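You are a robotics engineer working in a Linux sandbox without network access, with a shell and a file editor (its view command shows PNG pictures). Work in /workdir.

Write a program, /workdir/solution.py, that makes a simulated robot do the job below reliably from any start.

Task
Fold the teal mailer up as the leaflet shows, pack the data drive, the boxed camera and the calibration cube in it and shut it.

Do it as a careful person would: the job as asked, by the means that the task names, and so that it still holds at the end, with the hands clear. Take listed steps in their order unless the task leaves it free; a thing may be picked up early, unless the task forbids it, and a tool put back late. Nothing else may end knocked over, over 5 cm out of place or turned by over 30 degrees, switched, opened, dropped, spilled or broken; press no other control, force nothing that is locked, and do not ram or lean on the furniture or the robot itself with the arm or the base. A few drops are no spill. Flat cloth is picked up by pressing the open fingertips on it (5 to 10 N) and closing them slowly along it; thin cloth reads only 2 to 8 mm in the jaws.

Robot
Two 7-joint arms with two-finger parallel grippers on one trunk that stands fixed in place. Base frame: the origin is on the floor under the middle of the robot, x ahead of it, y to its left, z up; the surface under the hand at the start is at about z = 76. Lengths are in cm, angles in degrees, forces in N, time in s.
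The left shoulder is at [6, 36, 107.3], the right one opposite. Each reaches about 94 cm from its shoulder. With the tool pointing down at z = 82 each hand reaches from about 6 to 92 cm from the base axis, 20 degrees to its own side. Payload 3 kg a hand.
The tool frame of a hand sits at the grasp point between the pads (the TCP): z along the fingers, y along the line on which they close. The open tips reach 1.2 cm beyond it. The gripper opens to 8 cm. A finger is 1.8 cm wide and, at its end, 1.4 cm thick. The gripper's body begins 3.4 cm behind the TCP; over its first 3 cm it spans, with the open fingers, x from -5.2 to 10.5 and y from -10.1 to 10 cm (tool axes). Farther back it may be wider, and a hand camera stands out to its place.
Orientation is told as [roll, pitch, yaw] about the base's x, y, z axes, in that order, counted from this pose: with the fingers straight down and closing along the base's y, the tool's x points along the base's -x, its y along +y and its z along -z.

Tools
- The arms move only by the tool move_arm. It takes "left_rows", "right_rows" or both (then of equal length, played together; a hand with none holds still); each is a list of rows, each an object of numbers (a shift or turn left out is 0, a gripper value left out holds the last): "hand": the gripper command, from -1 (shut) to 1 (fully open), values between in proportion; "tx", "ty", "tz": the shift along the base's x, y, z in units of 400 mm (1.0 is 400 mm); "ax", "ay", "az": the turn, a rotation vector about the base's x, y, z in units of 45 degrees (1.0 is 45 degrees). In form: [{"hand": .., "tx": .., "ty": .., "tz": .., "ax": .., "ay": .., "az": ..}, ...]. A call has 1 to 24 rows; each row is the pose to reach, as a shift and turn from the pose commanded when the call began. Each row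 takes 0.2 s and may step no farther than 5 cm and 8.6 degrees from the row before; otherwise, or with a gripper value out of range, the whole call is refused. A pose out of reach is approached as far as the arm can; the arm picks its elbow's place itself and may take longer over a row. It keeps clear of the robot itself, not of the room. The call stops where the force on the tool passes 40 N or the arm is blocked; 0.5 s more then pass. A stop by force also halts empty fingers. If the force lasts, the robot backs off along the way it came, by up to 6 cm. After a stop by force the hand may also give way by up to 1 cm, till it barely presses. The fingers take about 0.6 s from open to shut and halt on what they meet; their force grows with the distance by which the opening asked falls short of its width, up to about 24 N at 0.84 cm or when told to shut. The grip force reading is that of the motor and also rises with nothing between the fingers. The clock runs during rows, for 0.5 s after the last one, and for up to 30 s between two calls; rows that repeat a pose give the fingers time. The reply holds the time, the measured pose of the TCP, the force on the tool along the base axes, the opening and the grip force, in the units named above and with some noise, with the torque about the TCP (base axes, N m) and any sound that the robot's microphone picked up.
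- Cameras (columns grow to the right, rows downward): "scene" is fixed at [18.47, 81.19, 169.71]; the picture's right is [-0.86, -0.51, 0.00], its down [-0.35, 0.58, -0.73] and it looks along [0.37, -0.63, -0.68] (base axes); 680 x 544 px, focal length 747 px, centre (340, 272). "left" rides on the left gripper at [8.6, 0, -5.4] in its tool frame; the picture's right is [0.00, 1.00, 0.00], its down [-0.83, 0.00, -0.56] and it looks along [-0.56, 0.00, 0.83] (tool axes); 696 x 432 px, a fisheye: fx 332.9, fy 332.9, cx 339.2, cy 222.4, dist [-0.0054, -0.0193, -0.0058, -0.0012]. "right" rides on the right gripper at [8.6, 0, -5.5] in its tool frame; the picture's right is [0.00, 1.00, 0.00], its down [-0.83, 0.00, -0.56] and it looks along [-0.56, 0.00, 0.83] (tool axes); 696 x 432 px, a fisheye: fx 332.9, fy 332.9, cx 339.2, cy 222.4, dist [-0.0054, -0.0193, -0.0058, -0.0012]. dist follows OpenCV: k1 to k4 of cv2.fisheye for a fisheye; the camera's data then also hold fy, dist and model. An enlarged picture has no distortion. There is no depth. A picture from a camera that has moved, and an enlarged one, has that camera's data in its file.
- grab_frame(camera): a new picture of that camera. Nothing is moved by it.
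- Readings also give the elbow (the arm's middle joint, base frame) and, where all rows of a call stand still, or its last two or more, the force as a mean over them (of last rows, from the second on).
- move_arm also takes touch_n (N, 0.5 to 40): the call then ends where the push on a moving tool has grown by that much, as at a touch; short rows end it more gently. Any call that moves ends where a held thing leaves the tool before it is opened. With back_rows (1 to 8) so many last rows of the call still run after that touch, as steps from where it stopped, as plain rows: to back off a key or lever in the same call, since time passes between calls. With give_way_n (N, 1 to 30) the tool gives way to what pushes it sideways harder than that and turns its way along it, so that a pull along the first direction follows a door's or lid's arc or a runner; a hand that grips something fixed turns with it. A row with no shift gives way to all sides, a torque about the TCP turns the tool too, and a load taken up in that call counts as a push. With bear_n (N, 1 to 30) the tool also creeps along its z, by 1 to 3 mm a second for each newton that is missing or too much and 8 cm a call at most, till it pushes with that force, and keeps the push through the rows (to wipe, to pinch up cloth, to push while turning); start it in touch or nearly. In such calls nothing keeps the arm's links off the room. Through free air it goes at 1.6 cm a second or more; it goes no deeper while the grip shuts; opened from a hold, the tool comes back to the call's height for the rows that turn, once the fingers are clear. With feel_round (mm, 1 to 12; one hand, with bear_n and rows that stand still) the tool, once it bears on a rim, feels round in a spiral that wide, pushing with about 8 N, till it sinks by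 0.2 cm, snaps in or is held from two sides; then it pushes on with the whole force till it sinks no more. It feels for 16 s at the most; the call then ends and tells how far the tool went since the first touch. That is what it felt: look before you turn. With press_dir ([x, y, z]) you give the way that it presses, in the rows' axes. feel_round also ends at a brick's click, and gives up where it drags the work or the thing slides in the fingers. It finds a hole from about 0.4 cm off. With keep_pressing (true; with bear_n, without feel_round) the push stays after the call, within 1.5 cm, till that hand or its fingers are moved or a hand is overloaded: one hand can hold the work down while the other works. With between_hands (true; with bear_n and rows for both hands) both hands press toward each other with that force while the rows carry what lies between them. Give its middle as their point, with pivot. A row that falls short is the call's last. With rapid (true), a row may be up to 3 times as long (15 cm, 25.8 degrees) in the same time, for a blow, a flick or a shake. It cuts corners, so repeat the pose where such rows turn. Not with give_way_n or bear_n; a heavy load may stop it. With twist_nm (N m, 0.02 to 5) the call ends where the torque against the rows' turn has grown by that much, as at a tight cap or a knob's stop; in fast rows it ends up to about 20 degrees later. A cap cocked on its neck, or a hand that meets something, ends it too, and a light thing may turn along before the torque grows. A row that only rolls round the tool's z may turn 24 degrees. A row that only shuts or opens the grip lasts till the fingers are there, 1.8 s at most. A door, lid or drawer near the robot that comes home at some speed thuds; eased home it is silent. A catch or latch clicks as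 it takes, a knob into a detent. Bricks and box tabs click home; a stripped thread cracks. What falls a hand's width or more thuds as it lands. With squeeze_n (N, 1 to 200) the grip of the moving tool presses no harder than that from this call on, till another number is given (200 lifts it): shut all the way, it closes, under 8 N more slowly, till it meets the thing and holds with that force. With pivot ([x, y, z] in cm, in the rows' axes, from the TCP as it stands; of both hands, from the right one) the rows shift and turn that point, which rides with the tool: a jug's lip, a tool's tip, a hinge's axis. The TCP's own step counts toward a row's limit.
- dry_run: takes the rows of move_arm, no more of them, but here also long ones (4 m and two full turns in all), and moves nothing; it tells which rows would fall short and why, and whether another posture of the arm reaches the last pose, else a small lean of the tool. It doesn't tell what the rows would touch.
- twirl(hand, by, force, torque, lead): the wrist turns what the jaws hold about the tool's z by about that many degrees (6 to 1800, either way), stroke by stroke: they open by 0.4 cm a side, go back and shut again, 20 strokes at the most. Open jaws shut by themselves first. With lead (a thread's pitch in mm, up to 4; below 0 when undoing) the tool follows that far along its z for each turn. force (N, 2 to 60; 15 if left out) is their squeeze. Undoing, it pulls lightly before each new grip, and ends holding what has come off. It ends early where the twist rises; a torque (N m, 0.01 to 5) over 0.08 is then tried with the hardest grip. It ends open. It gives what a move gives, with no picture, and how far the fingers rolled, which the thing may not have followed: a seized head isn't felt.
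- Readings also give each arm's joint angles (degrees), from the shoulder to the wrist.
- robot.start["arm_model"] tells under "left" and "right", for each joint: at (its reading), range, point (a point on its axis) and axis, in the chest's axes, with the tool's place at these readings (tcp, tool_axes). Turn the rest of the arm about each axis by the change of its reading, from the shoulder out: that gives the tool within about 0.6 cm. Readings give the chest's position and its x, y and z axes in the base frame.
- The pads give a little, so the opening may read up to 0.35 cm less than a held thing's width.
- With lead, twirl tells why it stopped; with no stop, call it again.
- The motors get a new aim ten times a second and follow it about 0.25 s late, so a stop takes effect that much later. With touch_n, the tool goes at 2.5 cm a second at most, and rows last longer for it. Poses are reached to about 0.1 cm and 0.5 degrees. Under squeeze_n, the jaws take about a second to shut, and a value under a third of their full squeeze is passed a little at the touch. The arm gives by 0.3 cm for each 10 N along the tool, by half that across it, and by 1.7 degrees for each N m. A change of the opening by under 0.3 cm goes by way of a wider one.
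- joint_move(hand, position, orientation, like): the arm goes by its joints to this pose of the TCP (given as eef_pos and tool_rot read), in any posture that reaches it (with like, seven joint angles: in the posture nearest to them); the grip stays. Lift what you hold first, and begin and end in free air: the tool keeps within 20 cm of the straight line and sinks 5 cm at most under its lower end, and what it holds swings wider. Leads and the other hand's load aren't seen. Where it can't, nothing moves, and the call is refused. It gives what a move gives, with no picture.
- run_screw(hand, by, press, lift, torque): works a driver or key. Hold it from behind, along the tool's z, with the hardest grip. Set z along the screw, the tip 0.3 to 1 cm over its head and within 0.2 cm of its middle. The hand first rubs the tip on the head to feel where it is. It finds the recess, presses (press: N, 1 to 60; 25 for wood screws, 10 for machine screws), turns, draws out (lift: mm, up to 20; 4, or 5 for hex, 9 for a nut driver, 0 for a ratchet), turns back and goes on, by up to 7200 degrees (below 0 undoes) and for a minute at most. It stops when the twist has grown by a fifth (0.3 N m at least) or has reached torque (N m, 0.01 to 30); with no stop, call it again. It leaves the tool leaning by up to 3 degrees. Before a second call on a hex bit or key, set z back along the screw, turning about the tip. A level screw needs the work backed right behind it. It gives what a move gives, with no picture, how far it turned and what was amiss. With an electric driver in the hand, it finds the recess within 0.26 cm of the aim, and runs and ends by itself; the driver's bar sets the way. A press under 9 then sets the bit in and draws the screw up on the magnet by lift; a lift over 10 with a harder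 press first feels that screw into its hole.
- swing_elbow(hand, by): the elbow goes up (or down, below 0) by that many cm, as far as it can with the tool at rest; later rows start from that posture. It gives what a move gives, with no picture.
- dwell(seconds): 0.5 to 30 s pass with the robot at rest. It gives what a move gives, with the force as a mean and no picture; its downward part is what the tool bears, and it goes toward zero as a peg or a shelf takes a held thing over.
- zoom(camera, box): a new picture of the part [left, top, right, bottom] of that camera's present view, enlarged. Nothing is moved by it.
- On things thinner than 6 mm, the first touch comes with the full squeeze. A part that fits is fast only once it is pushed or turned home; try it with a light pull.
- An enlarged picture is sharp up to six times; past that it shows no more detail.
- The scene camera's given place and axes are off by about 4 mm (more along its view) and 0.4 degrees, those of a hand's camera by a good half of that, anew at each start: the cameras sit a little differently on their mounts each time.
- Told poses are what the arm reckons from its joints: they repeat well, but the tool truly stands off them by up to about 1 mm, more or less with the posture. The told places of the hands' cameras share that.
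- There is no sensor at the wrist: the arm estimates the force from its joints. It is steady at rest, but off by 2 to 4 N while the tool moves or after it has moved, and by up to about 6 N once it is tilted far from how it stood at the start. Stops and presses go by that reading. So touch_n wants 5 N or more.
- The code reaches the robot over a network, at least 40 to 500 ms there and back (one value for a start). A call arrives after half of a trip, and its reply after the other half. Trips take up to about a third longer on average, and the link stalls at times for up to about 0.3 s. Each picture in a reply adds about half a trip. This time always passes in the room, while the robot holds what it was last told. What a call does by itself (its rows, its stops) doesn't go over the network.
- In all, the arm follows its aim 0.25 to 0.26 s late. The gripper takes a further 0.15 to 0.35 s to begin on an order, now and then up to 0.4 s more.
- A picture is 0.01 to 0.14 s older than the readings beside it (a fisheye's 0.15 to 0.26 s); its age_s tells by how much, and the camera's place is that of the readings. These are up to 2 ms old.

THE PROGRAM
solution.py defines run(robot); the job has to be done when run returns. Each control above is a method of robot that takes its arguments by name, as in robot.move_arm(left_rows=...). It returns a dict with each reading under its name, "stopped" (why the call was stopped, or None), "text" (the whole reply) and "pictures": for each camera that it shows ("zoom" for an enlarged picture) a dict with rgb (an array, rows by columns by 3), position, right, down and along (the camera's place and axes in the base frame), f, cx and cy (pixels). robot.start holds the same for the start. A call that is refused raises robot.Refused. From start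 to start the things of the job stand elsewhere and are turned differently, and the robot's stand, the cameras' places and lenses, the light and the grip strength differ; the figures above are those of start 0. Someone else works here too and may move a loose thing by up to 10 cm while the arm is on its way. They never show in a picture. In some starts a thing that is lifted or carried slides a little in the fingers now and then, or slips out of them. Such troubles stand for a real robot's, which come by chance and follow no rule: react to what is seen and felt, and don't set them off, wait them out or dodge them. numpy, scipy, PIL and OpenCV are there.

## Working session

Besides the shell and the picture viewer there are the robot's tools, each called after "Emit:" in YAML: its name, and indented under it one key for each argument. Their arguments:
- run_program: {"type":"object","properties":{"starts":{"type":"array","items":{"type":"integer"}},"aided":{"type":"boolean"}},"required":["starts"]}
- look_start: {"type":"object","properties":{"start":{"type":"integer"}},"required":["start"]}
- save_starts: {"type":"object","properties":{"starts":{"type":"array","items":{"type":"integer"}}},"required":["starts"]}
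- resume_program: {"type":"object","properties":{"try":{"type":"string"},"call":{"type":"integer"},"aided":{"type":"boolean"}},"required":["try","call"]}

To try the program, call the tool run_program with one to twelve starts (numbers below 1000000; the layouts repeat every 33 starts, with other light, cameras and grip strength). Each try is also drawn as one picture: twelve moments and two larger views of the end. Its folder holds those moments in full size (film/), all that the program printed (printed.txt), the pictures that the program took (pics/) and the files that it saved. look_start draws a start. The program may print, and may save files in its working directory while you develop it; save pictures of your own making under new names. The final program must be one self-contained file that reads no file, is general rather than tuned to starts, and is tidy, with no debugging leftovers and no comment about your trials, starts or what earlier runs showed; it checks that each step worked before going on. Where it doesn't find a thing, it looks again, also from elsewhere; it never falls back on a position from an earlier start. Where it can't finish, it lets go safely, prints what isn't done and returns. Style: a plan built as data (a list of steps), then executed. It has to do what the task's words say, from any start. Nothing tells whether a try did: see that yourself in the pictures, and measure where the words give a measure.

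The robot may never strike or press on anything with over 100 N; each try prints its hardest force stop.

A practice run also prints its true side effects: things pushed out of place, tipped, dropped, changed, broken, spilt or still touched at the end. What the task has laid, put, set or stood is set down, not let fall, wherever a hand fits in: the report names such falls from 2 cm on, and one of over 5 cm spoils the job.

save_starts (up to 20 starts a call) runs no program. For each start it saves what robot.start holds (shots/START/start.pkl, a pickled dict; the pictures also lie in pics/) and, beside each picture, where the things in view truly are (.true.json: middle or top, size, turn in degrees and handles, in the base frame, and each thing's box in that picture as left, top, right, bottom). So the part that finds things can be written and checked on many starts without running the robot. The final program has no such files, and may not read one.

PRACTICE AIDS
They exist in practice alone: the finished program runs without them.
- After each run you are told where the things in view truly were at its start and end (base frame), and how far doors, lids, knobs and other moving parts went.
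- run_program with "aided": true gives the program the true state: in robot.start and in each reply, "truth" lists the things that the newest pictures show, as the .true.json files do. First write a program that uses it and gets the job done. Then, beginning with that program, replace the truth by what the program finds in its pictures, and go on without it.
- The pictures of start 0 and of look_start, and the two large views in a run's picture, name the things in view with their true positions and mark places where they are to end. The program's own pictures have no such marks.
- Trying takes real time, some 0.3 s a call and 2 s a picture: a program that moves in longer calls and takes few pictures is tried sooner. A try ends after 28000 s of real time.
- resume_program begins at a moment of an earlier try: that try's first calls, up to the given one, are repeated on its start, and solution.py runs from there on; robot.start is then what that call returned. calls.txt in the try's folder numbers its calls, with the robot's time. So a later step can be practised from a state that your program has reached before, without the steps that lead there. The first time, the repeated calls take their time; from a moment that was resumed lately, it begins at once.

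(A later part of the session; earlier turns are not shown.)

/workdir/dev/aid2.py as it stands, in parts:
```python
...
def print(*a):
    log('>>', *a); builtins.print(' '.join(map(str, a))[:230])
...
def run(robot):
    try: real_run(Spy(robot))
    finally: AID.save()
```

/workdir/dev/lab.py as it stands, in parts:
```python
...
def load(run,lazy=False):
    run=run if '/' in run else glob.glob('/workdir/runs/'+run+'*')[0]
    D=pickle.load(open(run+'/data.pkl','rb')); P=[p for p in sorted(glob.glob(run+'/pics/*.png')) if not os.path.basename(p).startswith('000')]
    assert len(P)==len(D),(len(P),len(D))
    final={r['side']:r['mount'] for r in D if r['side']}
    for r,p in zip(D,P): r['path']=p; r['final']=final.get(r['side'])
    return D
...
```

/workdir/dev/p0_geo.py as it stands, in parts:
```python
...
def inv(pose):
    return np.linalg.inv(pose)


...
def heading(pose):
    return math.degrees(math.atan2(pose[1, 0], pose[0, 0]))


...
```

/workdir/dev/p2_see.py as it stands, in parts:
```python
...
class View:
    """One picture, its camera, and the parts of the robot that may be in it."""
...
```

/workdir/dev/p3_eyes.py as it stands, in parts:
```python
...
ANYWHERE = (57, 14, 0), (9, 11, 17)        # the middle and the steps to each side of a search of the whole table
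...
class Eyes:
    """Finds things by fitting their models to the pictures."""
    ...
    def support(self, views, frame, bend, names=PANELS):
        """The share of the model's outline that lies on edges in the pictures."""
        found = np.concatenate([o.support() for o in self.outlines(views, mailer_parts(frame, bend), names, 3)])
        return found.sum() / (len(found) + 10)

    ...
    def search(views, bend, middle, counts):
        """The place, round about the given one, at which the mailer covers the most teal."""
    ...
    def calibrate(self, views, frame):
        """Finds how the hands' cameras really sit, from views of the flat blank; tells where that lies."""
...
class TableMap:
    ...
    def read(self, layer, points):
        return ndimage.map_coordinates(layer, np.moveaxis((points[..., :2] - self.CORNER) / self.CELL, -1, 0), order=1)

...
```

```bash
cd /workdir/dev; cat aid2.py; cat res.py; cat lab.py; cat dry.py; cat mkres.py; cat tm.py; ls ../runs | tail -20
```

```text
# DEV SHIM
import pickle, builtins, traceback
np.set_printoptions(precision=2, suppress=True, linewidth=190)
LOG = open('log.txt', 'w')
def log(*a): builtins.print(*a, file=LOG, flush=True)
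def print(*a):
    log('>>', *a); builtins.print(' '.join(map(str, a))[:230])
TN = {'front': 'front wall', 'back': 'back wall', 'lid': 'lid', 'tuck': 'tuck'}
for _s in (1, -1):
    for _k, _n in (('front ear', 'front ear'), ('back ear', 'back ear'), ('wing', 'lid wing'), ('outer', 'outer wall'), ('top', 'wall top'), ('inner', 'inner wall')):
        TN[_k, _s] = NAME[_s] + ' ' + _n
SHORT = {k: (k[0].upper() if isinstance(k, str) else 'LR'[k[1] < 0] + ''.join(w[0] for w in k[0].split())) for k in TN}
SHORT['lid'] = 'Lid'
PIV = {'front ear': -8.62, 'back ear': 8.62, 'wing': 16.78}
class Aid:
    def __init__(s): s.T = {}; s.ang = {}; s.seen = {}; s.frame = np.eye(4); s.n = 0; s.data = []; s.snaps = []; s.job = None; s.step = ''
    def take(s, r):
        if 'truth' not in r: return
        s.seen = {t['name']: t for t in r['truth']}; s.T.update(s.seen)
        for k, n in TN.items():
            for t in r['truth']:
                if t['name'] == 'teal mailer ' + n or (k == 'tuck' and 'tuck' in t['name']): s.ang[k] = t.get('now', 0); s.seen[k] = t
        s.fit()
    def fit(s):
        if 'teal mailer' not in s.seen: return s.frame
        m = s.T['teal mailer']; P = unfold(s.ang); a = []; b = []
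        for k, (par, pt, ax, _) in PANELS.items():
            if k in s.seen and (par == 'base' or par in s.seen and abs(s.ang.get(par, 0)) < 0.3 and abs(P[par][2, 2] - 1) < 1e-4 and s.seen[k]['pivot'][2] < 76.5):
                a.append((PIV.get(k[0], pt[0]), pt[1])); b.append(s.seen[k]['pivot'][:2])
        yaw = m['yaw'] + 90; c = vec(*m['centre'][:2])
        if len(a) >= 2 and not m.get('tilt'):
            a = np.array(a); b = np.array(b); da = a - a.mean(0); db = b - b.mean(0)
            yaw = math.degrees(math.atan2((da[:, 0] * db[:, 1] - da[:, 1] * db[:, 0]).sum(), (da * db).sum()))
            c = np.mean(b, 0) - rz(yaw)[:2, :2] @ np.mean(a, 0)
        s.frame = shift(*c, 76.0) @ rz(yaw)
        return s.frame
    def angles(s, ang=None):
        ang = s.ang if ang is None else ang
        return ' '.join(f"{SHORT[k]}{'=' if k in s.seen or ang is not s.ang else '?'}{ang[k]:.0f}" for k in TN if abs(ang.get(k, 0)) > 2.4)
    def item(s, item):
        t = s.T.get(item.name)
        return None if t is None else shift(*t['centre'][:2], t['centre'][2] - item.size[2] / 2) @ rz(t['yaw'])
    def call(s, name, kw, r):
        s.n += 1; s.take(r); j = s.job
        if 'left_eef_pos' not in r or j is None or j.frame is None: return
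        j.arms.reading = r; G = j.frame
        fr = [f.name for f in traceback.extract_stack() if f.name in vars(Folding) or f.name in vars(Packing) or f.name in vars(Job) or f.name in ('press', 'look', 'unhold', 'let_go', 'survey')]
        out = f"#{s.n} {r['time']:.0f}s {fr[-1] if fr else ''} {name[:5] if name != 'move_arm' else ''}"
        for h in NAME:
            if NAME[h] + '_rows' in kw or kw.get('hand') == NAME[h] or j.holder == h:
                out += f" {'LR'[h<0]}{apply(inv(G), j.arms.pose(h)[:3,3]).round(1)} F{(G[:3,:3].T@j.arms.force(h)).round(0)} g{j.arms.width(h):.2f} q6:{j.arms.joints(h)[5]:.0f}"
        d = inv(G) @ s.frame; out += f" | {s.angles()} | d{d[0,3]:.2f},{d[1,3]:.2f},{heading(d):.1f}"
        if s.T.get('teal mailer', {}).get('tilt'): out += f" tilt{s.T['teal mailer']['tilt']}"
        if fr and fr[-1] in ('pack', 'pick'):
            for it in (DRIVE, CAMERA, CUBE):
                if it.name in s.seen and np.linalg.norm((s.item(it) - j.arms.pose(RIGHT))[:3, 3]) < 4.5:
                    out += f" inhand{apply(inv(j.arms.pose(RIGHT)), s.T[it.name]['centre'])} t{s.T[it.name].get('tilt')}"
        if r.get('stopped'): out += ' STOP ' + r['stopped'][:110]
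        for l in r['text'].split('\n'):
            if l.startswith('heard') or 'reach' in l: out += ' ' + l[:140]
        log(out.replace('. ', ' ').replace('.]', ']').replace('[ ', '[').replace('  ', ' '))
        s.snaps.append((str(s.n), s.frame, dict(s.ang), {h: (j.arms.pose(h), j.arms.width(h)) for h in NAME}, {k: v for k, v in s.T.items() if 'foot_top_z' in v}))
    def save(s):
        pickle.dump(s.snaps, open('snaps.pkl', 'wb')); pickle.dump(s.data, open('data.pkl', 'wb'))
AID = Aid()
class Spy:
    def __init__(s, robot): s.r = robot; s.start = robot.start; s.Refused = robot.Refused; AID.take(robot.start)
    def __getattr__(s, name):
        def f(**kw):
            r = getattr(s.r, name)(**kw); AID.call(name, kw, r); return r
        return f
RealEyes = Eyes
class Eyes(RealEyes):
    def grab(s, side=None):
        v = RealEyes.grab(s, side); j = AID.job
        fr = [f.name for f in traceback.extract_stack()][-3:-1]
        v.record = dict(n=AID.n, step=AID.step, by=fr, side=side, camera={k: x for k, x in v.picture.items() if k != 'rgb'}, balls=s.arms.balls(), mount=s.mounts.get(side), frame=AID.frame, ang=dict(AID.ang),
                        seen=[k for k in AID.seen], things={k: t for k, t in AID.T.items() if 'foot_top_z' in t}, belief=(j.frame, dict(j.bend)), tools={h: s.arms.pose(h) for h in NAME})
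        AID.data.append(v.record)
        return v
    def measure(s, views, frame, bend, creases):
        for v in views: v.record.update(frame=AID.frame, ang=dict(AID.ang), creases=creases)
        if TRUTH: return AID.frame, {**bend, **AID.ang}
        st = RealEyes.measure(s, views, frame, bend, creases)
        if st is None: log('>> MEASURE FAILED')
        return st
    def confirms(s, view, frame, bend):
        ok = RealEyes.confirms(view, frame, bend); d = np.linalg.norm((AID.frame - frame)[:2, 3])
        if ok != (d < 1): log('>> CONFIRMS', ok, 'at', d)
        return d < 1 if TRUTH else ok
    if TRUTH or not hasattr(RealEyes, 'find'):
        def find(s, view, item): return AID.item(item) if item.name in AID.seen else None
        def packed(s, job, item):
            p = AID.item(item)
            return p is not None and (abs(apply(inv(AID.frame), p[:3, 3])) < (4, 7, 1)).all()
real_run, real_carry, real_init = run, carry_out, Bench.__init__
def init(s, robot): real_init(s, robot); AID.job = s
Bench.__init__ = init
RESUME = None
STATES = {}
def plain(k): return k.name if isinstance(k, Item) else k
def carry_out(job, step, refused):
    global RESUME
    if RESUME:
        if step.text != RESUME['step']: return True
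        R, RESUME = RESUME, None
        job.frame, job.bend, job.place, job.holder, job.resting, job.clicks_before = R['job']
        job.things = {it: R['things'][it.name] for it in (DRIVE, CAMERA, CUBE) if it.name in R['things']}
        job.map = TableMap.__new__(TableMap); job.map.__dict__.update(R['map'])
        job.eyes.__dict__.update(R['eyes']); job.arms.aim, job.arms.gap, job.arms.clicks = R['arms']
        AID.T, AID.ang, AID.frame, AID.n = R['aid']; job.arms.reading = {**R['reading'], **job.arms.reading}
    if job.map is not None:
        import copy
        STATES[step.text] = copy.deepcopy(dict(step=step.text, job=(job.frame, job.bend, job.place, job.holder, job.resting, job.clicks_before), things={k.name: v for k, v in job.things.items()},
            map={k: v.astype(np.float16).astype(np.float32) for k, v in vars(job.map).items()}, eyes={k: v for k, v in vars(job.eyes).items() if k not in ('robot', 'arms')}, arms=(job.arms.aim, job.arms.gap, job.arms.clicks), aid=(AID.T, AID.ang, AID.frame, AID.n),
            reading={k: v for k, v in job.arms.reading.items() if k not in ('pictures', 'truth')}))
        pickle.dump(STATES, open('states.pkl', 'wb'))
    AID.step = step.text; log('=====', step.text); ok = real_carry(job, step, refused); AID.save()
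    if job.frame is not None:
        d = inv(AID.frame) @ job.frame
        log('----', ok, 'at', AID.frame[:2, 3], round(heading(AID.frame), 1), f'err {d[0,3]:.2f},{d[1,3]:.2f},{heading(d):.1f}', 'true', AID.angles(), '|| est', AID.angles(job.bend), [(it.name[-4:], apply(inv(AID.frame), AID.item(it)[:3, 3]).round(1).tolist(), round(heading(inv(AID.frame) @ AID.item(it)))) for it in (DRIVE, CAMERA, CUBE) if it in job.things and AID.item(it) is not None])
    return ok
def run(robot):
    try: real_run(Spy(robot))
    finally: AID.save()
import sys,glob,re
# compact summary of runs
for run in sorted(sum([glob.glob('/workdir/runs/'+a+'*') for a in sys.argv[1:]],[])):
    L=open(run+'/log.txt').read().split('\n'); out=[]; step=''
    for l in L:
        if l.startswith('====='): step=l[6:]
        if l.startswith('>>'): out.append('   '+l[:210])
        if l.startswith('----') and 'est' in l:
            e=[float(x) for x in re.search(r'err (\S+)',l)[1].split(',')]
            T=dict((k,int(v)) for k,v in re.findall(r'(\w+)=(-?\d+)',l.split('||')[0])); E=dict((k,int(v)) for k,v in re.findall(r'(\w+)=(-?\d+)',l.split('||')[1]))
            bad=[f'{k}{T[k]}/{E.get(k,0)}' for k in T if abs(T[k]-E.get(k,0))>(2 if k=='B' else 9 if k[1:] in('o','t','i') else 5)]
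            if max(map(abs,e[:2]))>.28 or abs(e[2])>1 or bad: out.append(f'   ? {step[:26]} {e} {bad}')
            last=l
    print(run.split('/')[-1],re.search(r'at \[.*?\] \S+',last)[0],last[last.find('[('):].replace(' ','') if '[(' in last else ''); print('\n'.join(out))
import pickle, json, time, sys
for f in ('p0_geo.py','p1_arm.py','p2_see.py','p3_eyes.py'): exec(open('/workdir/dev/'+f).read())
np.set_printoptions(precision=2,suppress=True,linewidth=170)
NOBALLS=(np.array([[0,0,900.]]),np.array([1.]))
def draw(view,outs,scale=2,crop=True):
    im=cv2.resize(view.picture['rgb'],None,fx=scale,fy=scale,interpolation=cv2.INTER_CUBIC)[:,:,::-1].copy(); allp=[]
    for o,parts in outs:
        P=o.place(parts)[o.keep]; c,r=view.project(P); ok=o.support(); allp.append(np.c_[c,r])
        for x,y,g,f in zip(c,r,ok,o.found): cv2.circle(im,(int(x*scale),int(y*scale)),1,(0,255,0) if g else (0,0,255) if not f else (0,255,255),-1)
    if crop and len(np.vstack(allp)):
        a=np.vstack(allp); lo=np.maximum(0,(a.min(0)-25)*scale).astype(int); hi=((a.max(0)+25)*scale).astype(int); im=im[lo[1]:hi[1],lo[0]:hi[0]]
    return im
def sheet(ims,cols,w,path='/tmp/m.png'):
    ims=[cv2.resize(i,None,fx=min(w/i.shape[1],w/i.shape[0]),fy=min(w/i.shape[1],w/i.shape[0]),interpolation=cv2.INTER_AREA) for i in ims]; rows=[]
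    for k in range(0,len(ims),cols):
        h=max(i.shape[0] for i in ims[k:k+cols]); R=np.zeros((h,w*cols,3),np.uint8)
        for j,i in enumerate(ims[k:k+cols]): R[:i.shape[0],j*w:j*w+min(w,i.shape[1])]=i[:,:w]
        rows.append(R)
    cv2.imwrite(path,np.vstack(rows))
import glob,os
def load(run,lazy=False):
    run=run if '/' in run else glob.glob('/workdir/runs/'+run+'*')[0]
    D=pickle.load(open(run+'/data.pkl','rb')); P=[p for p in sorted(glob.glob(run+'/pics/*.png')) if not os.path.basename(p).startswith('000')]
    assert len(P)==len(D),(len(P),len(D))
    final={r['side']:r['mount'] for r in D if r['side']}
    for r,p in zip(D,P): r['path']=p; r['final']=final.get(r['side'])
    return D
def view_of(r):
    v=View({**r['camera'],'rgb':cv2.imread(r['path'])[:,:,::-1].copy()},r['balls'],r['side'])
    if r['side']: v.pose=Eyes.mounted(v,r['final'])
    return v
def mapim(M,frames=(),pts=None):
    im=np.dstack([np.clip(M.room*25,0,255),np.clip(M.inward*60,0,120),(M.room==0)*200]).astype(np.uint8); im=cv2.resize(im,None,fx=2,fy=2)
    for F,col in frames:
        for _,_,_,o in PANELS.values():
            c=(apply(F,[(*p,0) for p in o])[:,:2]-M.CORNER)/M.CELL*2; cv2.polylines(im,[c[:,::-1].astype(np.int32)],True,col,1)
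    return im[::-1,::-1].copy()
import pickle, json, time, sys
for f in ('p0_geo.py','p1_arm.py','p2_see.py','p3_eyes.py'): exec(open('/workdir/dev/'+f).read())
def unit(v): return v/(np.linalg.norm(v,axis=-1,keepdims=True)+1e-12)
np.set_printoptions(precision=1,suppress=True,linewidth=190)
CREASES=[k for k in PANELS if k!='base']
def require(c,m): pass
class Eyes0:
    def __init__(s,*a): pass
    def grab(s,*a): pass
    def measure(s,v,f,b,c): return f,b
    def confirms(s,*a): return True
    def find(s,v,item): return ITEMS[item.name]
ITEMS={}
class Map:
    def __init__(s,P): s.P=P
    def best_place(s,*a): return s.P
class Fake:
    class Refused(Exception): pass
    def __init__(s,n=0):
        s.start=dict(pickle.load(open(f'/workdir/shots/{n}/start.pkl','rb')))
        s.K={h:Linkage(s.start['arm_model'][NAME[h]],s.start['chest position']) for h in NAME}
        s.q={h:vec(*s.start[NAME[h]+'_joint angles']) for h in NAME}; s.T={h:s.K[h].forward(s.q[h])[0] for h in NAME}; s.g={h:8. for h in NAME}; s.reset()
    def reset(s): s.w={h:np.zeros(6) for h in NAME}; s.sp={h:99 for h in NAME}; s.jm=0
    def reply(s,stopped=None):
        r={'stopped':stopped,'text':'heard: click, click'}
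        for h,n in NAME.items():
            r[n+'_eef_pos']=s.T[h][:3,3]; r[n+'_tool_rot']=Rotation.from_matrix((s.T[h]@inv(DOWN))[:3,:3]).as_euler('xyz',degrees=True)
            r[n+'_contact_force']=(0,0,0); r[n+'_grip_width']=s.g[h]; r[n+'_joint angles']=s.q[h]
        return r
    def move_arm(s,left_rows=(),right_rows=(),touch_n=None,**kw):
        R={1:left_rows,-1:right_rows}; T0=dict(s.T); n=max(map(len,R.values()))
        for i in range(n if not touch_n else max(1,round(n*.55))):
            for h,rows in R.items():
                if not rows: continue
                r=rows[i]; s.T[h]=shift(r['tx']*40,r['ty']*40,r['tz']*40)@turn((r['ax'],r['ay'],r['az']),45,T0[h][:3,3])@T0[h]; s.g[h]=r['hand']*4+4
                s.q[h]=s.K[h].follow(s.q[h],s.T[h]); s.w[h]=np.maximum(s.w[h],s.K[h].strain(s.q[h],s.T[h],s.K[-h].balls(s.q[-h]))); s.sp[h]=min(s.sp[h],s.K[h].spare(s.T[h]))
        return s.reply('touch' if touch_n else None)
    def joint_move(s,hand,like,**kw):
        h=1 if hand=='left' else -1; s.jm=max(s.jm,abs(vec(*like)-s.q[h]).max()); s.q[h]=vec(*like); return s.reply()
    def dwell(s,seconds): return s.reply()
exec(open('/workdir/dev/p4_job.py').read())
Folding.find_edge=lambda s,side,spot:(s.go(side,spot(3,.3),spot(0,.1)),(0.3,0.1))[1]
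def trial(F,P,only=None,n=0,thr=0.7,Q=None):
    R=Fake(n); j=Job(R); j.frame=F; j.place=P; j.map=Map(P); j.look(); out=''
    steps=[('tip',j.tip_base),('fw',j.front_wall),('bw',j.back_wall)]+[(f'e{w[0]}{"LR"[s<0]}',lambda s=s,w=w:j.ear(s,w)) for s in (-1,1) for w in ('back','front')]+[('rb',j.right_back_wall),('sL',lambda:j.side_wall(1)),('sR',lambda:j.side_wall(-1)),('fe',j.fetch),('pd',lambda:j.pack(DRIVE)),('pc',lambda:j.pack(CAMERA)),('pk',lambda:j.pack(CUBE)),('wL',lambda:j.wing(1)),('wR',lambda:j.wing(-1)),('tu',j.tuck),('sh',j.shut)]
    for k,f in steps:
        if only and k not in only: continue
        if k=='fe' and Q is not None: j.place=Q
        if k=='rb': j.bend['back']=76
        if k=='fw' and j.bend['back']==0: j.bend.update(front=45,back=28)
        if k[0]=='w': j.bend['back']=86
        R.reset(); f(); j.look()
        for h in NAME:
            bad=[f'{n}{x:.1f}' for n,x in zip(('miss','lim','q6','arm','trunk','table'),R.w[h]) if x>thr]
            if bad or R.sp[h]<1: out+=f' {k}{"LR"[h<0].lower()}:'+','.join(bad)+(f',sp{R.sp[h]:.1f}' if R.sp[h]<1 else '')
    return out
import sys,pickle,zlib,base64
S=pickle.load(open(sys.argv[1]+'/states.pkl','rb')); k=[k for k in S if sys.argv[2] in k][0]; R=S[k]
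open('/tmp/res.py','w').write('import zlib, base64\nRESUME = pickle.loads(zlib.decompress(base64.b64decode(%r)))\n'%base64.b64encode(zlib.compress(pickle.dumps(R),9)).decode())
print(k,'call',R['aid'][3])
exec(open('/workdir/dev/lab.py').read())
from multiprocessing import Pool
SH={k:(k[0].upper() if isinstance(k,str) else 'LR'[k[1]<0]+''.join(w[0] for w in k[0].split())) for k in CREASES}; SH['lid']='Lid'
def groups(D):
    G=[]
    for i,r in enumerate(D):
        if r['by'][1]!='look': continue
        if G and G[-1][-1]==i-1 and D[i-1]['n']==r['n']-1: G[-1].append(i)
        else: G.append([i])
    return G
def true_ang(D,i):
    a={**dict.fromkeys(CREASES,0.),**D[i]['ang']}
    for k in a:
        if 'ear' in k[0] and a[k]>110:
            a[k]=next((r['ang'][k] for r in D[i:] if r['ang'].get(k,999)<110),91)
    return a
def one(job):
    run,g,mode=job; D=load(run); r=D[g[-1]]; V=[view_of(D[i]) for i in g]; E=Eyes(None,None); F,B=r['belief']; T=true_ang(D,g[-1]); cre=r.get('creases',())
    prev=[x for x in groups(D) if x[-1]<g[0]]; P=true_ang(D,prev[-1][-1]) if prev else dict.fromkeys(CREASES,0.)
    B={k:(P[k] if B[k]>110 else B[k]) for k in B}
    if r['by'][0]=='carry_out' and 'break the' in r['step'] and run[:3]=='061' and run[-1]!='1': return False,'rocked'
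    rng=np.random.default_rng(g[0])
    if 'side wall' in r['step'] and r['by'][0]=='carry_out': s=1 if 'left' in r['step'] else -1; cre=[('outer',s)]
    if mode=='stale':
        for k in cre: B=bent_to(B,k,P[k])
    if mode=='moved': F=shift(*rng.uniform(-7,7,2),0)@F@rz(rng.uniform(-20,20))
    t=time.time(); F2,B2=E.measure(V,F,B,cre) or (F@shift(99,0,0),B); d=inv(r['frame'])@F2
    e=' '.join(f"{SH[k]}{T[k]:.0f}{B2[k]-T[k]:+.1f}" for k in CREASES if k in cre or k in('front','back') or abs(B2[k]-T[k])>8)
    bad=max(abs(d[0,3]),abs(d[1,3]))>.25 or abs(heading(d))>.9 or any(abs(B2[k]-T[k])>(4 if k not in('back','lid') else 1.5) for k in set(cre)|{'front','back'})
    return bad,f"{run[-7:]} {g} {r['step'][:22]:22} d{d[0,3]:.2f},{d[1,3]:.2f},{heading(d):.1f} {e} sup{E.support(V,F2,B2):.2f} {time.time()-t:.1f}s"+(' <<<' if bad else '')
if __name__=='__main__':
    mode,show=sys.argv[1:3]; J=[(run,g,mode) for run in sys.argv[3:] for g in groups(load(run))]
    with Pool(2) as p: R=p.map(one,J,1)
    for bad,s in R:
        if bad or show=='all': print(s)
    print(sum(b for b,_ in R),'of',len(R))
050_start0
051_start0
052_start0
053_start0
054_start0
055_start0
056_start0
057_start0
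058_start0
059_start2
060_start2
061_start1
061_start15
061_start6
062_start1
062_start12
062_start17
062_start3
062_start6
062_start9
```

```bash
cd /workdir/dev; python res.py 062; echo; sed -n 1,75p ../runs/062_start3/log.txt | cut -c1-260
```

```text
062_start1 at [52.9  20.95] -0.6 [('rive',[0.6,-4.7,0.3],1),('mera',[0.4,3.3,0.3],0),('cube',[-0.8,-0.7,0.3],1)]
   >> The mailer is folded, packed and shut.
062_start12 at [55.   22.85] 0.0 [('rive',[0.7,-4.8,0.3],0),('mera',[0.4,3.1,0.3],-1),('cube',[-0.8,-0.6,0.3],89)]
   >> break the creases of the front and back walls: right hand out of reach, approached as far as the arm can: row 11 (row 11: the arm would meet the other arm; short by 1.3 cm and 0.0 degrees)
   ? stand the front wall up [0.03, 0.02, -0.0] ['Rfe-6/0']
   ? stand the back wall up [-0.07, 0.14, -0.3] ['Rfe-6/0']
   ? fold the right back ear in [0.02, 0.1, -0.3] ['Lfe-6/0']
   >> fold the right front ear in: stopped in row 5 (right hand): the force on the tool passed its limit at 40 N (the readings are from after the stop); the commanded pose is now the measured one
   ? fold the right front ear i [0.02, 0.16, -0.4] ['Lfe-6/0']
   >> fold the left front ear in: stopped in row 6 (right hand): the force on the tool passed its limit at 40 N (the readings are from after the stop); the commanded pose is now the measured one
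   >> The mailer is folded, packed and shut.
062_start17 at [53.9  9.5] -1.2 [('rive',[0.7,-4.6,0.3],-180),('mera',[0.4,3.5,0.3],-180),('cube',[-0.9,-0.4,0.3],90)]
   ? stand the front wall up [0.11, 0.13, 0.5] ['Rfe-6/0']
   ? stand the back wall up [-0.03, 0.24, 0.3] ['Rfe-6/0']
   ? fold the right back ear in [-0.01, 0.01, 0.1] ['Lfe-6/0']
   >> fold the right front ear in: stopped in row 5 (right hand): the force on the tool passed its limit at 40 N (the readings are from after the stop); the commanded pose is now the measured one
   ? fold the right front ear i [0.06, 0.01, 0.1] ['Lfe-6/0']
   ? fold the left back ear in [0.01, 0.29, 0.2] []
   >> The mailer is folded, packed and shut.
062_start3 at [60.03 26.9 ] -12.0 
   ? find the blank [0.0, 0.24, 1.9] []
   >> break the creases of the front and back walls: right hand out of reach, approached as far as the arm can: row 10 (row 10: the arm would meet the other arm; short by 0.7 cm and 0.0 degrees)
   >> break the creases of the front and back walls: right hand out of reach, approached as far as the arm can: row 11 (row 11: the arm would meet the other arm; short by 1.3 cm and 0.0 degrees)
   ? break the creases of the f [0.13, 0.24, 1.8] []
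   >> Not done: break the creases of the front and back walls; stand the front wall up; stand the back wall up; fold the right back ear in; fold the right front ear in; fold the left back ear in; fold the left fro
062_start6 at [53.4 10. ] -0.6 [('rive',[0.6,-4.7,0.3],0),('mera',[0.5,3.3,0.3],-179),('cube',[-0.8,-0.5,0.3],91)]
   >> The mailer is folded, packed and shut.
062_start9 at [61.25  9.06] -1.2 
   ? find the blank [0.08, -0.06, 1.8] []
   ? break the creases of the f [0.06, -0.05, 2.0] []
   ? stand the front wall up [0.1, 0.01, 1.9] ['Rfe-7/0']
   >> stand the back wall up: left hand out of reach, approached as far as the arm can: row 8 (row 8: the arm is stretched; short by 2.0 cm and 0.0 degrees)
   >> stand the back wall up: left hand out of reach, approached as far as the arm can: row 7 (row 7: the arm is stretched; short by 1.7 cm and 0.0 degrees)
   >> stand the back wall up: an arm did not get where it was sent
   >> Not done: stand the back wall up; fold the right back ear in; fold the right front ear in; fold the left back ear in; fold the left front ear in; bring the back wall upright; fold the left side wall over and

===== find the blank
#4 5s survey R[-0.2 -27.2 23.2] F[-0 -3 -1] g7.99 q6:39 | | d0.01,-0.06,-0.3
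#5 7s survey L[-3 -1.8 38.6] F[0 0 -0] g7.99 q6:71 | | d0.01,-0.06,-0.3
#7 12s survey L[3 11.5 37.8] F[0 -1 -1] g7.99 q6:79 | | d0.02,-0.06,-0.3
#8 14s survey L[-2 27.2 23.2] F[2 -0 -0] g7.99 q6:68 | | d0.01,-0.07,-0.3
#9 18s survey R[-5.6 -12.5 38.6] F[0 -2 -1] g7.99 q6:86 | | d0.01,-0.06,-0.3
#11 22s survey R[ 3 -11.5 37.9] F[-2 -0 -0] g7.99 q6:77 | | d0.02,-0.05,-0.2
#12 24s survey L[3 11.5 37.8] F[3 1 -2] g7.99 q6:79 | | d0.02,-0.06,-0.3
---- True at [58.6  30.54] -23.3 err 0.00,0.24,1.9 true  || est  []
===== break the creases of the front and back walls
#15 31s press joint L[3.3 11.3 37.9] F[-1 -2 -2] g7.99 q6:78 | | d-0.01,-0.24,-1.9
#16 34s press L[14.2 6.9 14.6] F[2 -0 -1] g7.99 q6:62 | | d-0.01,-0.24,-1.8
#17 36s press L[14.2 6.8 14.5] F[1 1 -2] g7.99 q6:62 | | d-0.01,-0.24,-1.8
#19 38s press L[14.2 4.9 2.5] F[0 0 -1] g7.99 q6:51 | | d-0.01,-0.23,-1.8
#20 41s press L[14.3 5  1.8] F[0 -1 -2] g7.99 q6:50 | | d0.00,-0.22,-1.9 STOP stopped in row 5 (left hand): the force on the tool changed by as much as was asked; the commanded pose now li
#21 42s press L[14.3 4.9 1.7] F[-9 -4 25] g7.99 q6:50 | | d-0.01,-0.24,-1.9
#22 45s tip_base joint L[14.3 4.9 1.7] F[-9 -3 25] g7.99 q6:50 R[ 2.6 -11.8 37.8] F[-2 -2 0] g7.99 q6:84 | | d-0.00,-0.23,-1.9
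#23 48s tip_base L[14.3 4.9 1.7] F[-8 -3 23] g7.99 q6:50 R[-9.8 -3.2 7.5] F[1 -3 -1] g0.00 q6:38 | | d-0.01,-0.23,-1.9
#24 50s find_edge L[14.3 4.9 1.7] F[-9 -3 24] g7.99 q6:50 R[-9.7 -3.2 2.3] F[-2 -2 2] g0.00 q6:35 | | d-0.01,-0.24,-1.9
#25 52s find_edge L[14.3 4.9 1.7] F[-8 -3 24] g7.99 q6:50 R[-9.7 -3.2 1.8] F[1 -2 -1] g0.00 q6:34 | | d-0.01,-0.24,-1.9 STOP stopped in row 7 (right hand): the force on the tool changed by as much as was asked; the commanded pose now l
#26 54s find_edge L[14.3 4.9 1.7] F[-7 -3 24] g7.99 q6:50 R[-13.6 -3.3  1.8] F[-0 -0 -1] g0.00 q6:34 | | d-0.01,-0.23,-1.9
#27 56s find_edge L[14.3 4.9 1.7] F[-7 -3 24] g7.99 q6:50 R[-13.4 -3.2  1.6] F[-1 -1 1] g0.00 q6:33 | | d-0.01,-0.23,-1.9
#28 57s find_edge L[14.3 4.9 1.7] F[-7 -3 24] g7.99 q6:50 R[-13.2 -3.2  1.6] F[-1 -3 0] g0.00 q6:34 | | d-0.00,-0.23,-1.9
#29 59s find_edge L[14.3 4.9 1.7] F[-7 -2 24] g7.99 q6:50 R[-12.9 -3.2  1.6] F[1 -3 -0] g0.00 q6:33 | | d-0.00,-0.23,-1.9
#30 60s find_edge L[14.3 4.9 1.7] F[-7 -2 23] g7.99 q6:50 R[-12.8 -3.2  1.7] F[-0 -2 3] g0.00 q6:34 | | d0.03,-0.22,-1.9
#31 62s find_edge L[14.4 5  1.7] F[-5 -2 23] g7.99 q6:50 R[-12.7 -3.2  1.7] F[-2 -3 2] g0.00 q6:34 | | d0.08,-0.22,-1.8
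#32 64s find_edge L[14.4 5  1.7] F[-3 -3 23] g7.99 q6:50 R[-12.6 -3.2  1.7] F[-6 -4 3] g0.00 q6:34 | | d0.12,-0.23,-1.7
#33 68s tip_base L[14.5 5  1.7] F[-1 -2 24] g7.99 q6:50 R[-3.8 -3.3 16.4] F[-5 -8 6] g0.00 q6:46 | F=7 B=58 | d2.88,-0.22,-1.6 tilt58
#34 70s tip_base L[14.5 5  1.7] F[-1 -1 23] g7.99 q6:50 R[-4.5 -3.2 17.3] F[0 -3 0] g0.00 q6:46 | B=18 | d0.51,-0.19,-1.6 tilt19
#35 74s tip_base L[14.5 5  1.7] F[-3 -1 25] g7.99 q6:50 R[-7.2 -2.4 4.3] F[-1 -2 0] g7.99 q6:39 | B=16 | d0.41,-0.22,-1.6 tilt17
#36 76s tip_base L[14.5 5  1.7] F[-1 -1 24] g7.99 q6:50 R[-1.9 -2.4 13.5] F[1 -3 -1] g7.99 q6:43 | B=46 | d1.94,-0.27,-1.6 tilt47 right hand out of reach, approached as far as the arm can: row 10 (row 10: the arm would meet the other arm; short by 0.7 cm and 0
>> break the creases of the front and back walls: right hand out of reach, approached as far as the arm can: row 10 (row 10: the arm would meet the other arm; short by 0.7 cm and 0.0 degrees)
#37 78s let_go L[14.5 5  1.7] F[-1 -1 24] g7.99 q6:50 | B=46 | d1.94,-0.27,-1.6 tilt46
#38 79s let_go L[14.2 7.2 6.9] F[2 -0 -3] g7.99 q6:56 | B=31 Lid=3 | d3.00,0.04,0.4 tilt38
#39 82s let_go L[14.1 7.2 30.1] F[-0 -1 -2] g7.99 q6:80 | B=31 Lid?3 | d3.50,0.13,0.4 tilt37
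#40 84s let_go R[-1.9 -2.4 13.5] F[-2 -5 -1] g7.99 q6:43 | B=31 Lid?3 | d3.54,0.03,0.4 tilt37
#41 85s let_go R[-4.5 -5.1 19.4] F[1 -4 1] g7.99 q6:45 | B=21 Lid?3 | d1.97,-1.03,3.0
#42 87s let_go R[-4.5 -5.1 30 ] F[1 -2 -1] g7.99 q6:52 | B=21 | d1.97,-1.03,2.9
#43 89s look L[3 11.6 37.9] F[-1 -2 -1] g7.99 q6:78 R[ 3 -11.6 37.9] F[1 -2 0] g7.99 q6:83 | B?21 | d2.00,-1.03,2.9
#46 95s press L[14.2 6.9 14.6] F[0 -1 -1] g7.99 q6:62 | B=21 | d-0.11,-0.32,-2.0
#47 96s press L[14.2 6.9 14.6] F[2 -1 -0] g7.99 q6:62 | B=21 | d-0.11,-0.32,-2.0
#49 99s press L[14.3 4.9 2.7] F[1 -1 -1] g7.99 q6:51 | B=21 | d0.35,-0.27,-2.3 tilt20
#50 101s press L[14.3 4.9 1.8] F[0 -0 -0] g7.99 q6:50 | B=21 | d0.35,-0.27,-2.3 tilt21 STOP stopped in row 5 (left hand): the force on the tool changed by as much as was asked; the commanded pose now li
#51 103s press L[14.3 4.9 1.7] F[-11 -3 24] g7.99 q6:50 | B=21 | d0.38,-0.37,-2.3 tilt21
#52 108s tip_base L[14.3 4.9 1.7] F[-9 -2 24] g7.99 q6:50 R[-7.1 -2.6 4.4] F[2 -3 0] g7.99 q6:34 | B=17 | d0.26,-0.30,-2.3 tilt17
#53 112s tip_base L[14.3 4.9 1.7] F[-7 -2 24] g7.99 q6:50 R[-1.5 -2.5 13.9] F[-1 -1 1] g7.99 q6:38 | B=48 | d1.96,-0.42,-2.3 tilt49 right hand out of reach, approached as far as the arm can: row 11 (row 11: the arm would meet the other arm; short by 1.3 cm and
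>> break the creases of the front and back walls: right hand out of reach, approached as far as the arm can: row 11 (row 11: the arm would meet the other arm; short by 1.3 cm and 0.0 degrees)
#54 113s let_go L[14.3 4.9 1.7] F[-7 -2 24] g7.99 q6:50 | B=48 | d1.96,-0.42,-2.3 tilt49
#55 115s let_go L[14.2 7.2 7.1] F[2 1 -2] g7.99 q6:56 | B=39 Lid=4 | d2.22,-0.23,-0.3 tilt45
#56 117s let_go L[14.2 7.3 29.9] F[-0 -2 -1] g7.99 q6:79 | B=37 Lid?4 | d2.15,-0.36,-0.3 tilt44
#57 119s let_go R[-1.5 -2.5 13.9] F[1 -2 1] g7.99 q6:38 | B=37 Lid?4 | d2.15,-0.36,-0.3 tilt44
#58 121s let_go R[-4.1 -5.2 19.8] F[0 -2 -0] g7.99 q6:40 | B=20 | d0.43,-2.45,4.6
#59 123s let_go R[-4.1 -5.2 30.1] F[-1 -1 -1] g7.99 q6:48 | B=20 | d0.43,-2.43,4.6
#60 125s look L[3 11.6 37.8] F[-1 0 -1] g7.99 q6:78 R[ 2.5 -12.4 37.9] F[1 -2 0] g7.99 q6:83 | B?20 | d0.41,-2.45,4.7
---- False at [60.03 26.9 ] -12.0 err 0.13,0.24,1.8 true B?20 || est B=19 []
>> Not done: break the creases of the front and back walls; stand the front wall up; stand the back wall up; fold the right back ear in; fold the right front ear in; fold the left back ear in; fold the left front ear in; bring the back wall upright; fold the l
```

```bash
cd /workdir/dev; cat > /tmp/lay.py <<'E'
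import json,glob
for n in range(20):
    T={}
    for f in glob.glob(f'/workdir/shots/{n}/**/*.true.json',recursive=True):
        d=json.load(open(f)); d=d if isinstance(d,list) else d.get('things',d)
        for t in d: T[t['name']]=t
    m=T['teal mailer']
    print(n,'mailer',m['centre'][:2],round(m['yaw']+90,1),'|',' '.join(f"{k[:7]}{T[k]['centre'][:2]}{round(T[k].get('yaw',0))}" for k in T if any(w in k for w in('drive','camera','cube','tray','leaflet'))).replace(', ',','))
E
python /tmp/lay.py; cat /tmp/g2.py
```

```text
0 mailer [54.8, 1.2] -15.0 | data dr[54.7,-36.3]-25 boxed c[57.4,-29.3]-18 calibra[52.2,-42.8]-9 post tr[54.7,-36.3]-21
1 mailer [46.5, 27.2] -31.0 | data dr[60.1,-10.7]-10 boxed c[60.8,-3.2]-3 calibra[59.4,-17.7]6 post tr[60.1,-10.7]-6 small s[88.6,-15.3]-43
2 mailer [60.1, 10.6] 5.0 | data dr[62.5,-24.7]-128 boxed c[68.7,-28.9]-121 calibra[56.7,-20.8]-112 post tr[62.5,-24.7]-124
3 mailer [58.6, 30.5] -23.0 | data dr[60.8,-16.6]-29 boxed c[64.0,-9.8]-22 calibra[57.9,-23.0]-13 post tr[60.8,-16.6]-25
4 mailer [55.7, 29.5] 1.0 | data dr[57.7,-11.4]-140 boxed c[62.9,-16.8]-133 calibra[52.9,-6.4]-124 post tr[57.7,-11.4]-136
5 mailer [54.7, 12.2] -30.0 | data dr[58.0,-28.7]-27 boxed c[60.9,-21.8]-20 calibra[55.2,-35.1]-11 post tr[58.0,-28.7]-23
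6 mailer [43.4, 12.4] 5.0 | data dr[53.1,-28.2]97 boxed c[45.7,-29.7]104 calibra[59.9,-26.9]113 post tr[53.1,-28.2]101
7 mailer [61.5, 12.8] -25.0 | data dr[63.5,-24.6]-158 boxed c[66.8,-31.4]-151 calibra[60.5,-18.3]-142 post tr[63.5,-24.6]-154
8 mailer [53.8, 16.0] -5.0 | data dr[58.9,-22.1]100 boxed c[51.6,-23.9]107 calibra[65.7,-20.3]116 post tr[58.9,-22.1]104
9 mailer [63.6, 14.8] 5.0 | data dr[71.8,-26.9]-18 boxed c[73.6,-19.6]-11 calibra[70.1,-33.7]-2
10 mailer [57.0, 9.9] -7.0 | data dr[63.7,-25.3]-160 boxed c[66.7,-32.2]-153 calibra[60.8,-18.9]-144 post tr[63.7,-25.3]-156
11 mailer [58.1, 19.7] 4.0 | data dr[64.3,-22.1]-19 boxed c[66.2,-14.9]-12 calibra[62.5,-28.9]-3
12 mailer [66.5, 30.2] 4.0 | data dr[76.9,-2.7]85 boxed c[69.4,-2.7]92 calibra[83.9,-2.8]101 post tr[76.9,-2.7]89
13 mailer [59.3, 14.9] 9.0 | data dr[70.5,-29.8]14 boxed c[68.2,-22.7]21 calibra[72.6,-36.5]30
14 mailer [59.0, 15.1] -38.0 | data dr[58.0,-21.4]-141 boxed c[63.1,-26.9]-134 calibra[53.2,-16.3]-125
15 mailer [48.9, 12.0] 1.0 | data dr[53.2,-29.2]45 boxed c[47.6,-24.2]52 calibra[58.4,-33.8]61 post tr[53.2,-29.2]49
16 mailer [59.6, 7.4] -8.0 | data dr[61.7,-27.6]85 boxed c[54.2,-27.4]92 calibra[68.7,-27.8]101 post tr[61.7,-27.6]89
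17 mailer [59.3, 4.9] 18.0 | data dr[61.3,-29.9]106 boxed c[54.2,-32.6]113 calibra[67.8,-27.5]122 post tr[61.3,-29.9]110
18 mailer [56.1, 12.0] 0.0 | data dr[63.6,-21.1]74 boxed c[56.2,-19.6]81 calibra[70.4,-22.6]90 post tr[63.6,-21.1]78
19 mailer [51.5, 9.3] -31.0 | data dr[53.1,-32.0]22 boxed c[49.8,-25.3]29 calibra[56.2,-38.3]38 post tr[53.1,-32.0]26
exec(open('/workdir/dev/dry.py').read())
sys.path.insert(0,'/workdir/dev')
from kin import frame,truth
PL={1:((53,25,0),(55,22,0)),3:((52,17,0),)*2,4:((53,24,0),(56,19,0)),6:((53,9,0),)*2,9:((61,21,4),(61,5,4)),12:((56,25,0),)*2,15:((49,12,1),)*2,17:((53,9,0),)*2,19:((53,8,0),)*2,7:((53,9,0),)*2}
for n in map(int,sys.argv[1:]):
    T=truth(n if n!=9 else 7)
    for it in (DRIVE,CAMERA,CUBE): t=T[it.name]; ITEMS[it.name]=lying(*t['centre'][:2],t['yaw'],76.4)
    print(n,trial(frame(n),lying(*PL[n][0]),None,n,Q=lying(*PL[n][1])),flush=True)
```

```bash
cd /workdir/dev; cat > tcal.py <<'E'
exec(open('/workdir/dev/lab.py').read())
from multiprocessing import Pool
def one(run):
    D=load(run); R=[r for r in D if r['step']=='find the blank'][3:7]
    V=[View({**r['camera'],'rgb':cv2.imread(r['path'])[:,:,::-1].copy()},r['balls'],r['side']) for r in R]
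    E=Eyes(None,None); F0=E.search(V,{},*ANYWHERE); t=time.time(); F=E.calibrate(V,F0); d=inv(R[-1]['frame'])@F; d0=inv(R[-1]['frame'])@F0
    return f"{run[-12:]:12} d0 {heading(d0):.1f} d{d[0,3]:.2f},{d[1,3]:.2f},{heading(d):.2f} L{E.mounts[1]} R{E.mounts[-1]} {[round(E.support([v],F,{}),2) for v in V]} {time.time()-t:.1f}"
if __name__=='__main__':
    with Pool(2) as p:
        for s in p.map(one,sorted(sum([glob.glob('/workdir/runs/'+a+'*') for a in sys.argv[1:]],[]))): print(s)
E
export OMP_NUM_THREADS=1; python tcal.py 060 061 062
```

```text
s/060_start2 d0 0.1 d0.06,-0.05,0.00 L[ 0.26  0.    0.19 -0.19 -0.03 -0.16] R[-0.3  -0.12  0.12 -0.06 -0.02  0.05] [np.float64(0.93), np.float64(0.98), np.float64(0.89), np.float64(0.93)] 0.5
s/061_start1 d0 -0.3 d-0.05,-0.06,-0.12 L[ 0.01  0.1  -0.57 -0.07  0.04  0.03] R[ 0.15  0.11 -0.41 -0.15 -0.17  0.23] [np.float64(0.96), np.float64(0.95), np.float64(0.92), np.float64(0.89)] 0.5
/061_start15 d0 -0.3 d-0.16,0.17,-0.24 L[ 0.14  0.13 -0.15 -0.35 -0.24  0.03] R[-0.02 -0.01 -0.06 -0.01 -0.04  0.02] [np.float64(0.95), np.float64(0.94), np.float64(0.97), np.float64(0.93)] 0.5
s/061_start6 d0 0.4 d0.09,0.02,-0.10 L[ 0.43  0.3   0.39 -0.05 -0.43  0.02] R[ 0.09 -0.22  0.44  0.27  0.    0.41] [np.float64(0.92), np.float64(0.97), np.float64(0.9), np.float64(0.95)] 0.5
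s/062_start1 d0 -0.3 d-0.07,-0.06,-0.18 L[-0.02  0.1  -0.53 -0.05  0.06  0.11] R[ 0.12  0.1  -0.41 -0.14 -0.14  0.31] [np.float64(0.95), np.float64(0.95), np.float64(0.92), np.float64(0.89)] 0.5
/062_start12 d0 -0.1 d0.05,-0.02,-0.24 L[ 0.14  0.2  -0.2  -0.25 -0.14  0.07] R[-0.01 -0.06 -0.04  0.15 -0.21 -0.01] [np.float64(0.95), np.float64(0.86), np.float64(0.94), np.float64(0.9)] 0.5
/062_start17 d0 -0.1 d0.09,-0.01,0.24 L[ 0.13 -0.04 -0.01  0.07  0.1  -0.35] R[-0.21 -0.16  0.19 -0.18  0.42  0.08] [np.float64(0.97), np.float64(0.93), np.float64(0.97), np.float64(0.94)] 0.5
s/062_start3 d0 -0.7 d0.00,0.24,1.89 L[-0.28  0.12  0.19  0.15  1.38 -1.66] R[-0.3   0.26  0.51  0.01  1.26 -1.7 ] [np.float64(0.98), np.float64(0.95), np.float64(0.97), np.float64(0.94)] 0.6
s/062_start6 d0 0.4 d0.09,-0.01,-0.10 L[ 0.43  0.31  0.41 -0.05 -0.43  0.04] R[ 0.09 -0.23  0.39  0.29 -0.02  0.39] [np.float64(0.89), np.float64(0.97), np.float64(0.89), np.float64(0.95)] 0.5
s/062_start9 d0 -0.7 d0.08,-0.06,1.82 L[-0.52  0.15  0.01 -0.18  1.09 -1.46] R[-0.51  0.07  0.26 -0.11  1.24 -1.42] [np.float64(0.87), np.float64(0.92), np.float64(0.88), np.float64(0.89)] 0.7
```

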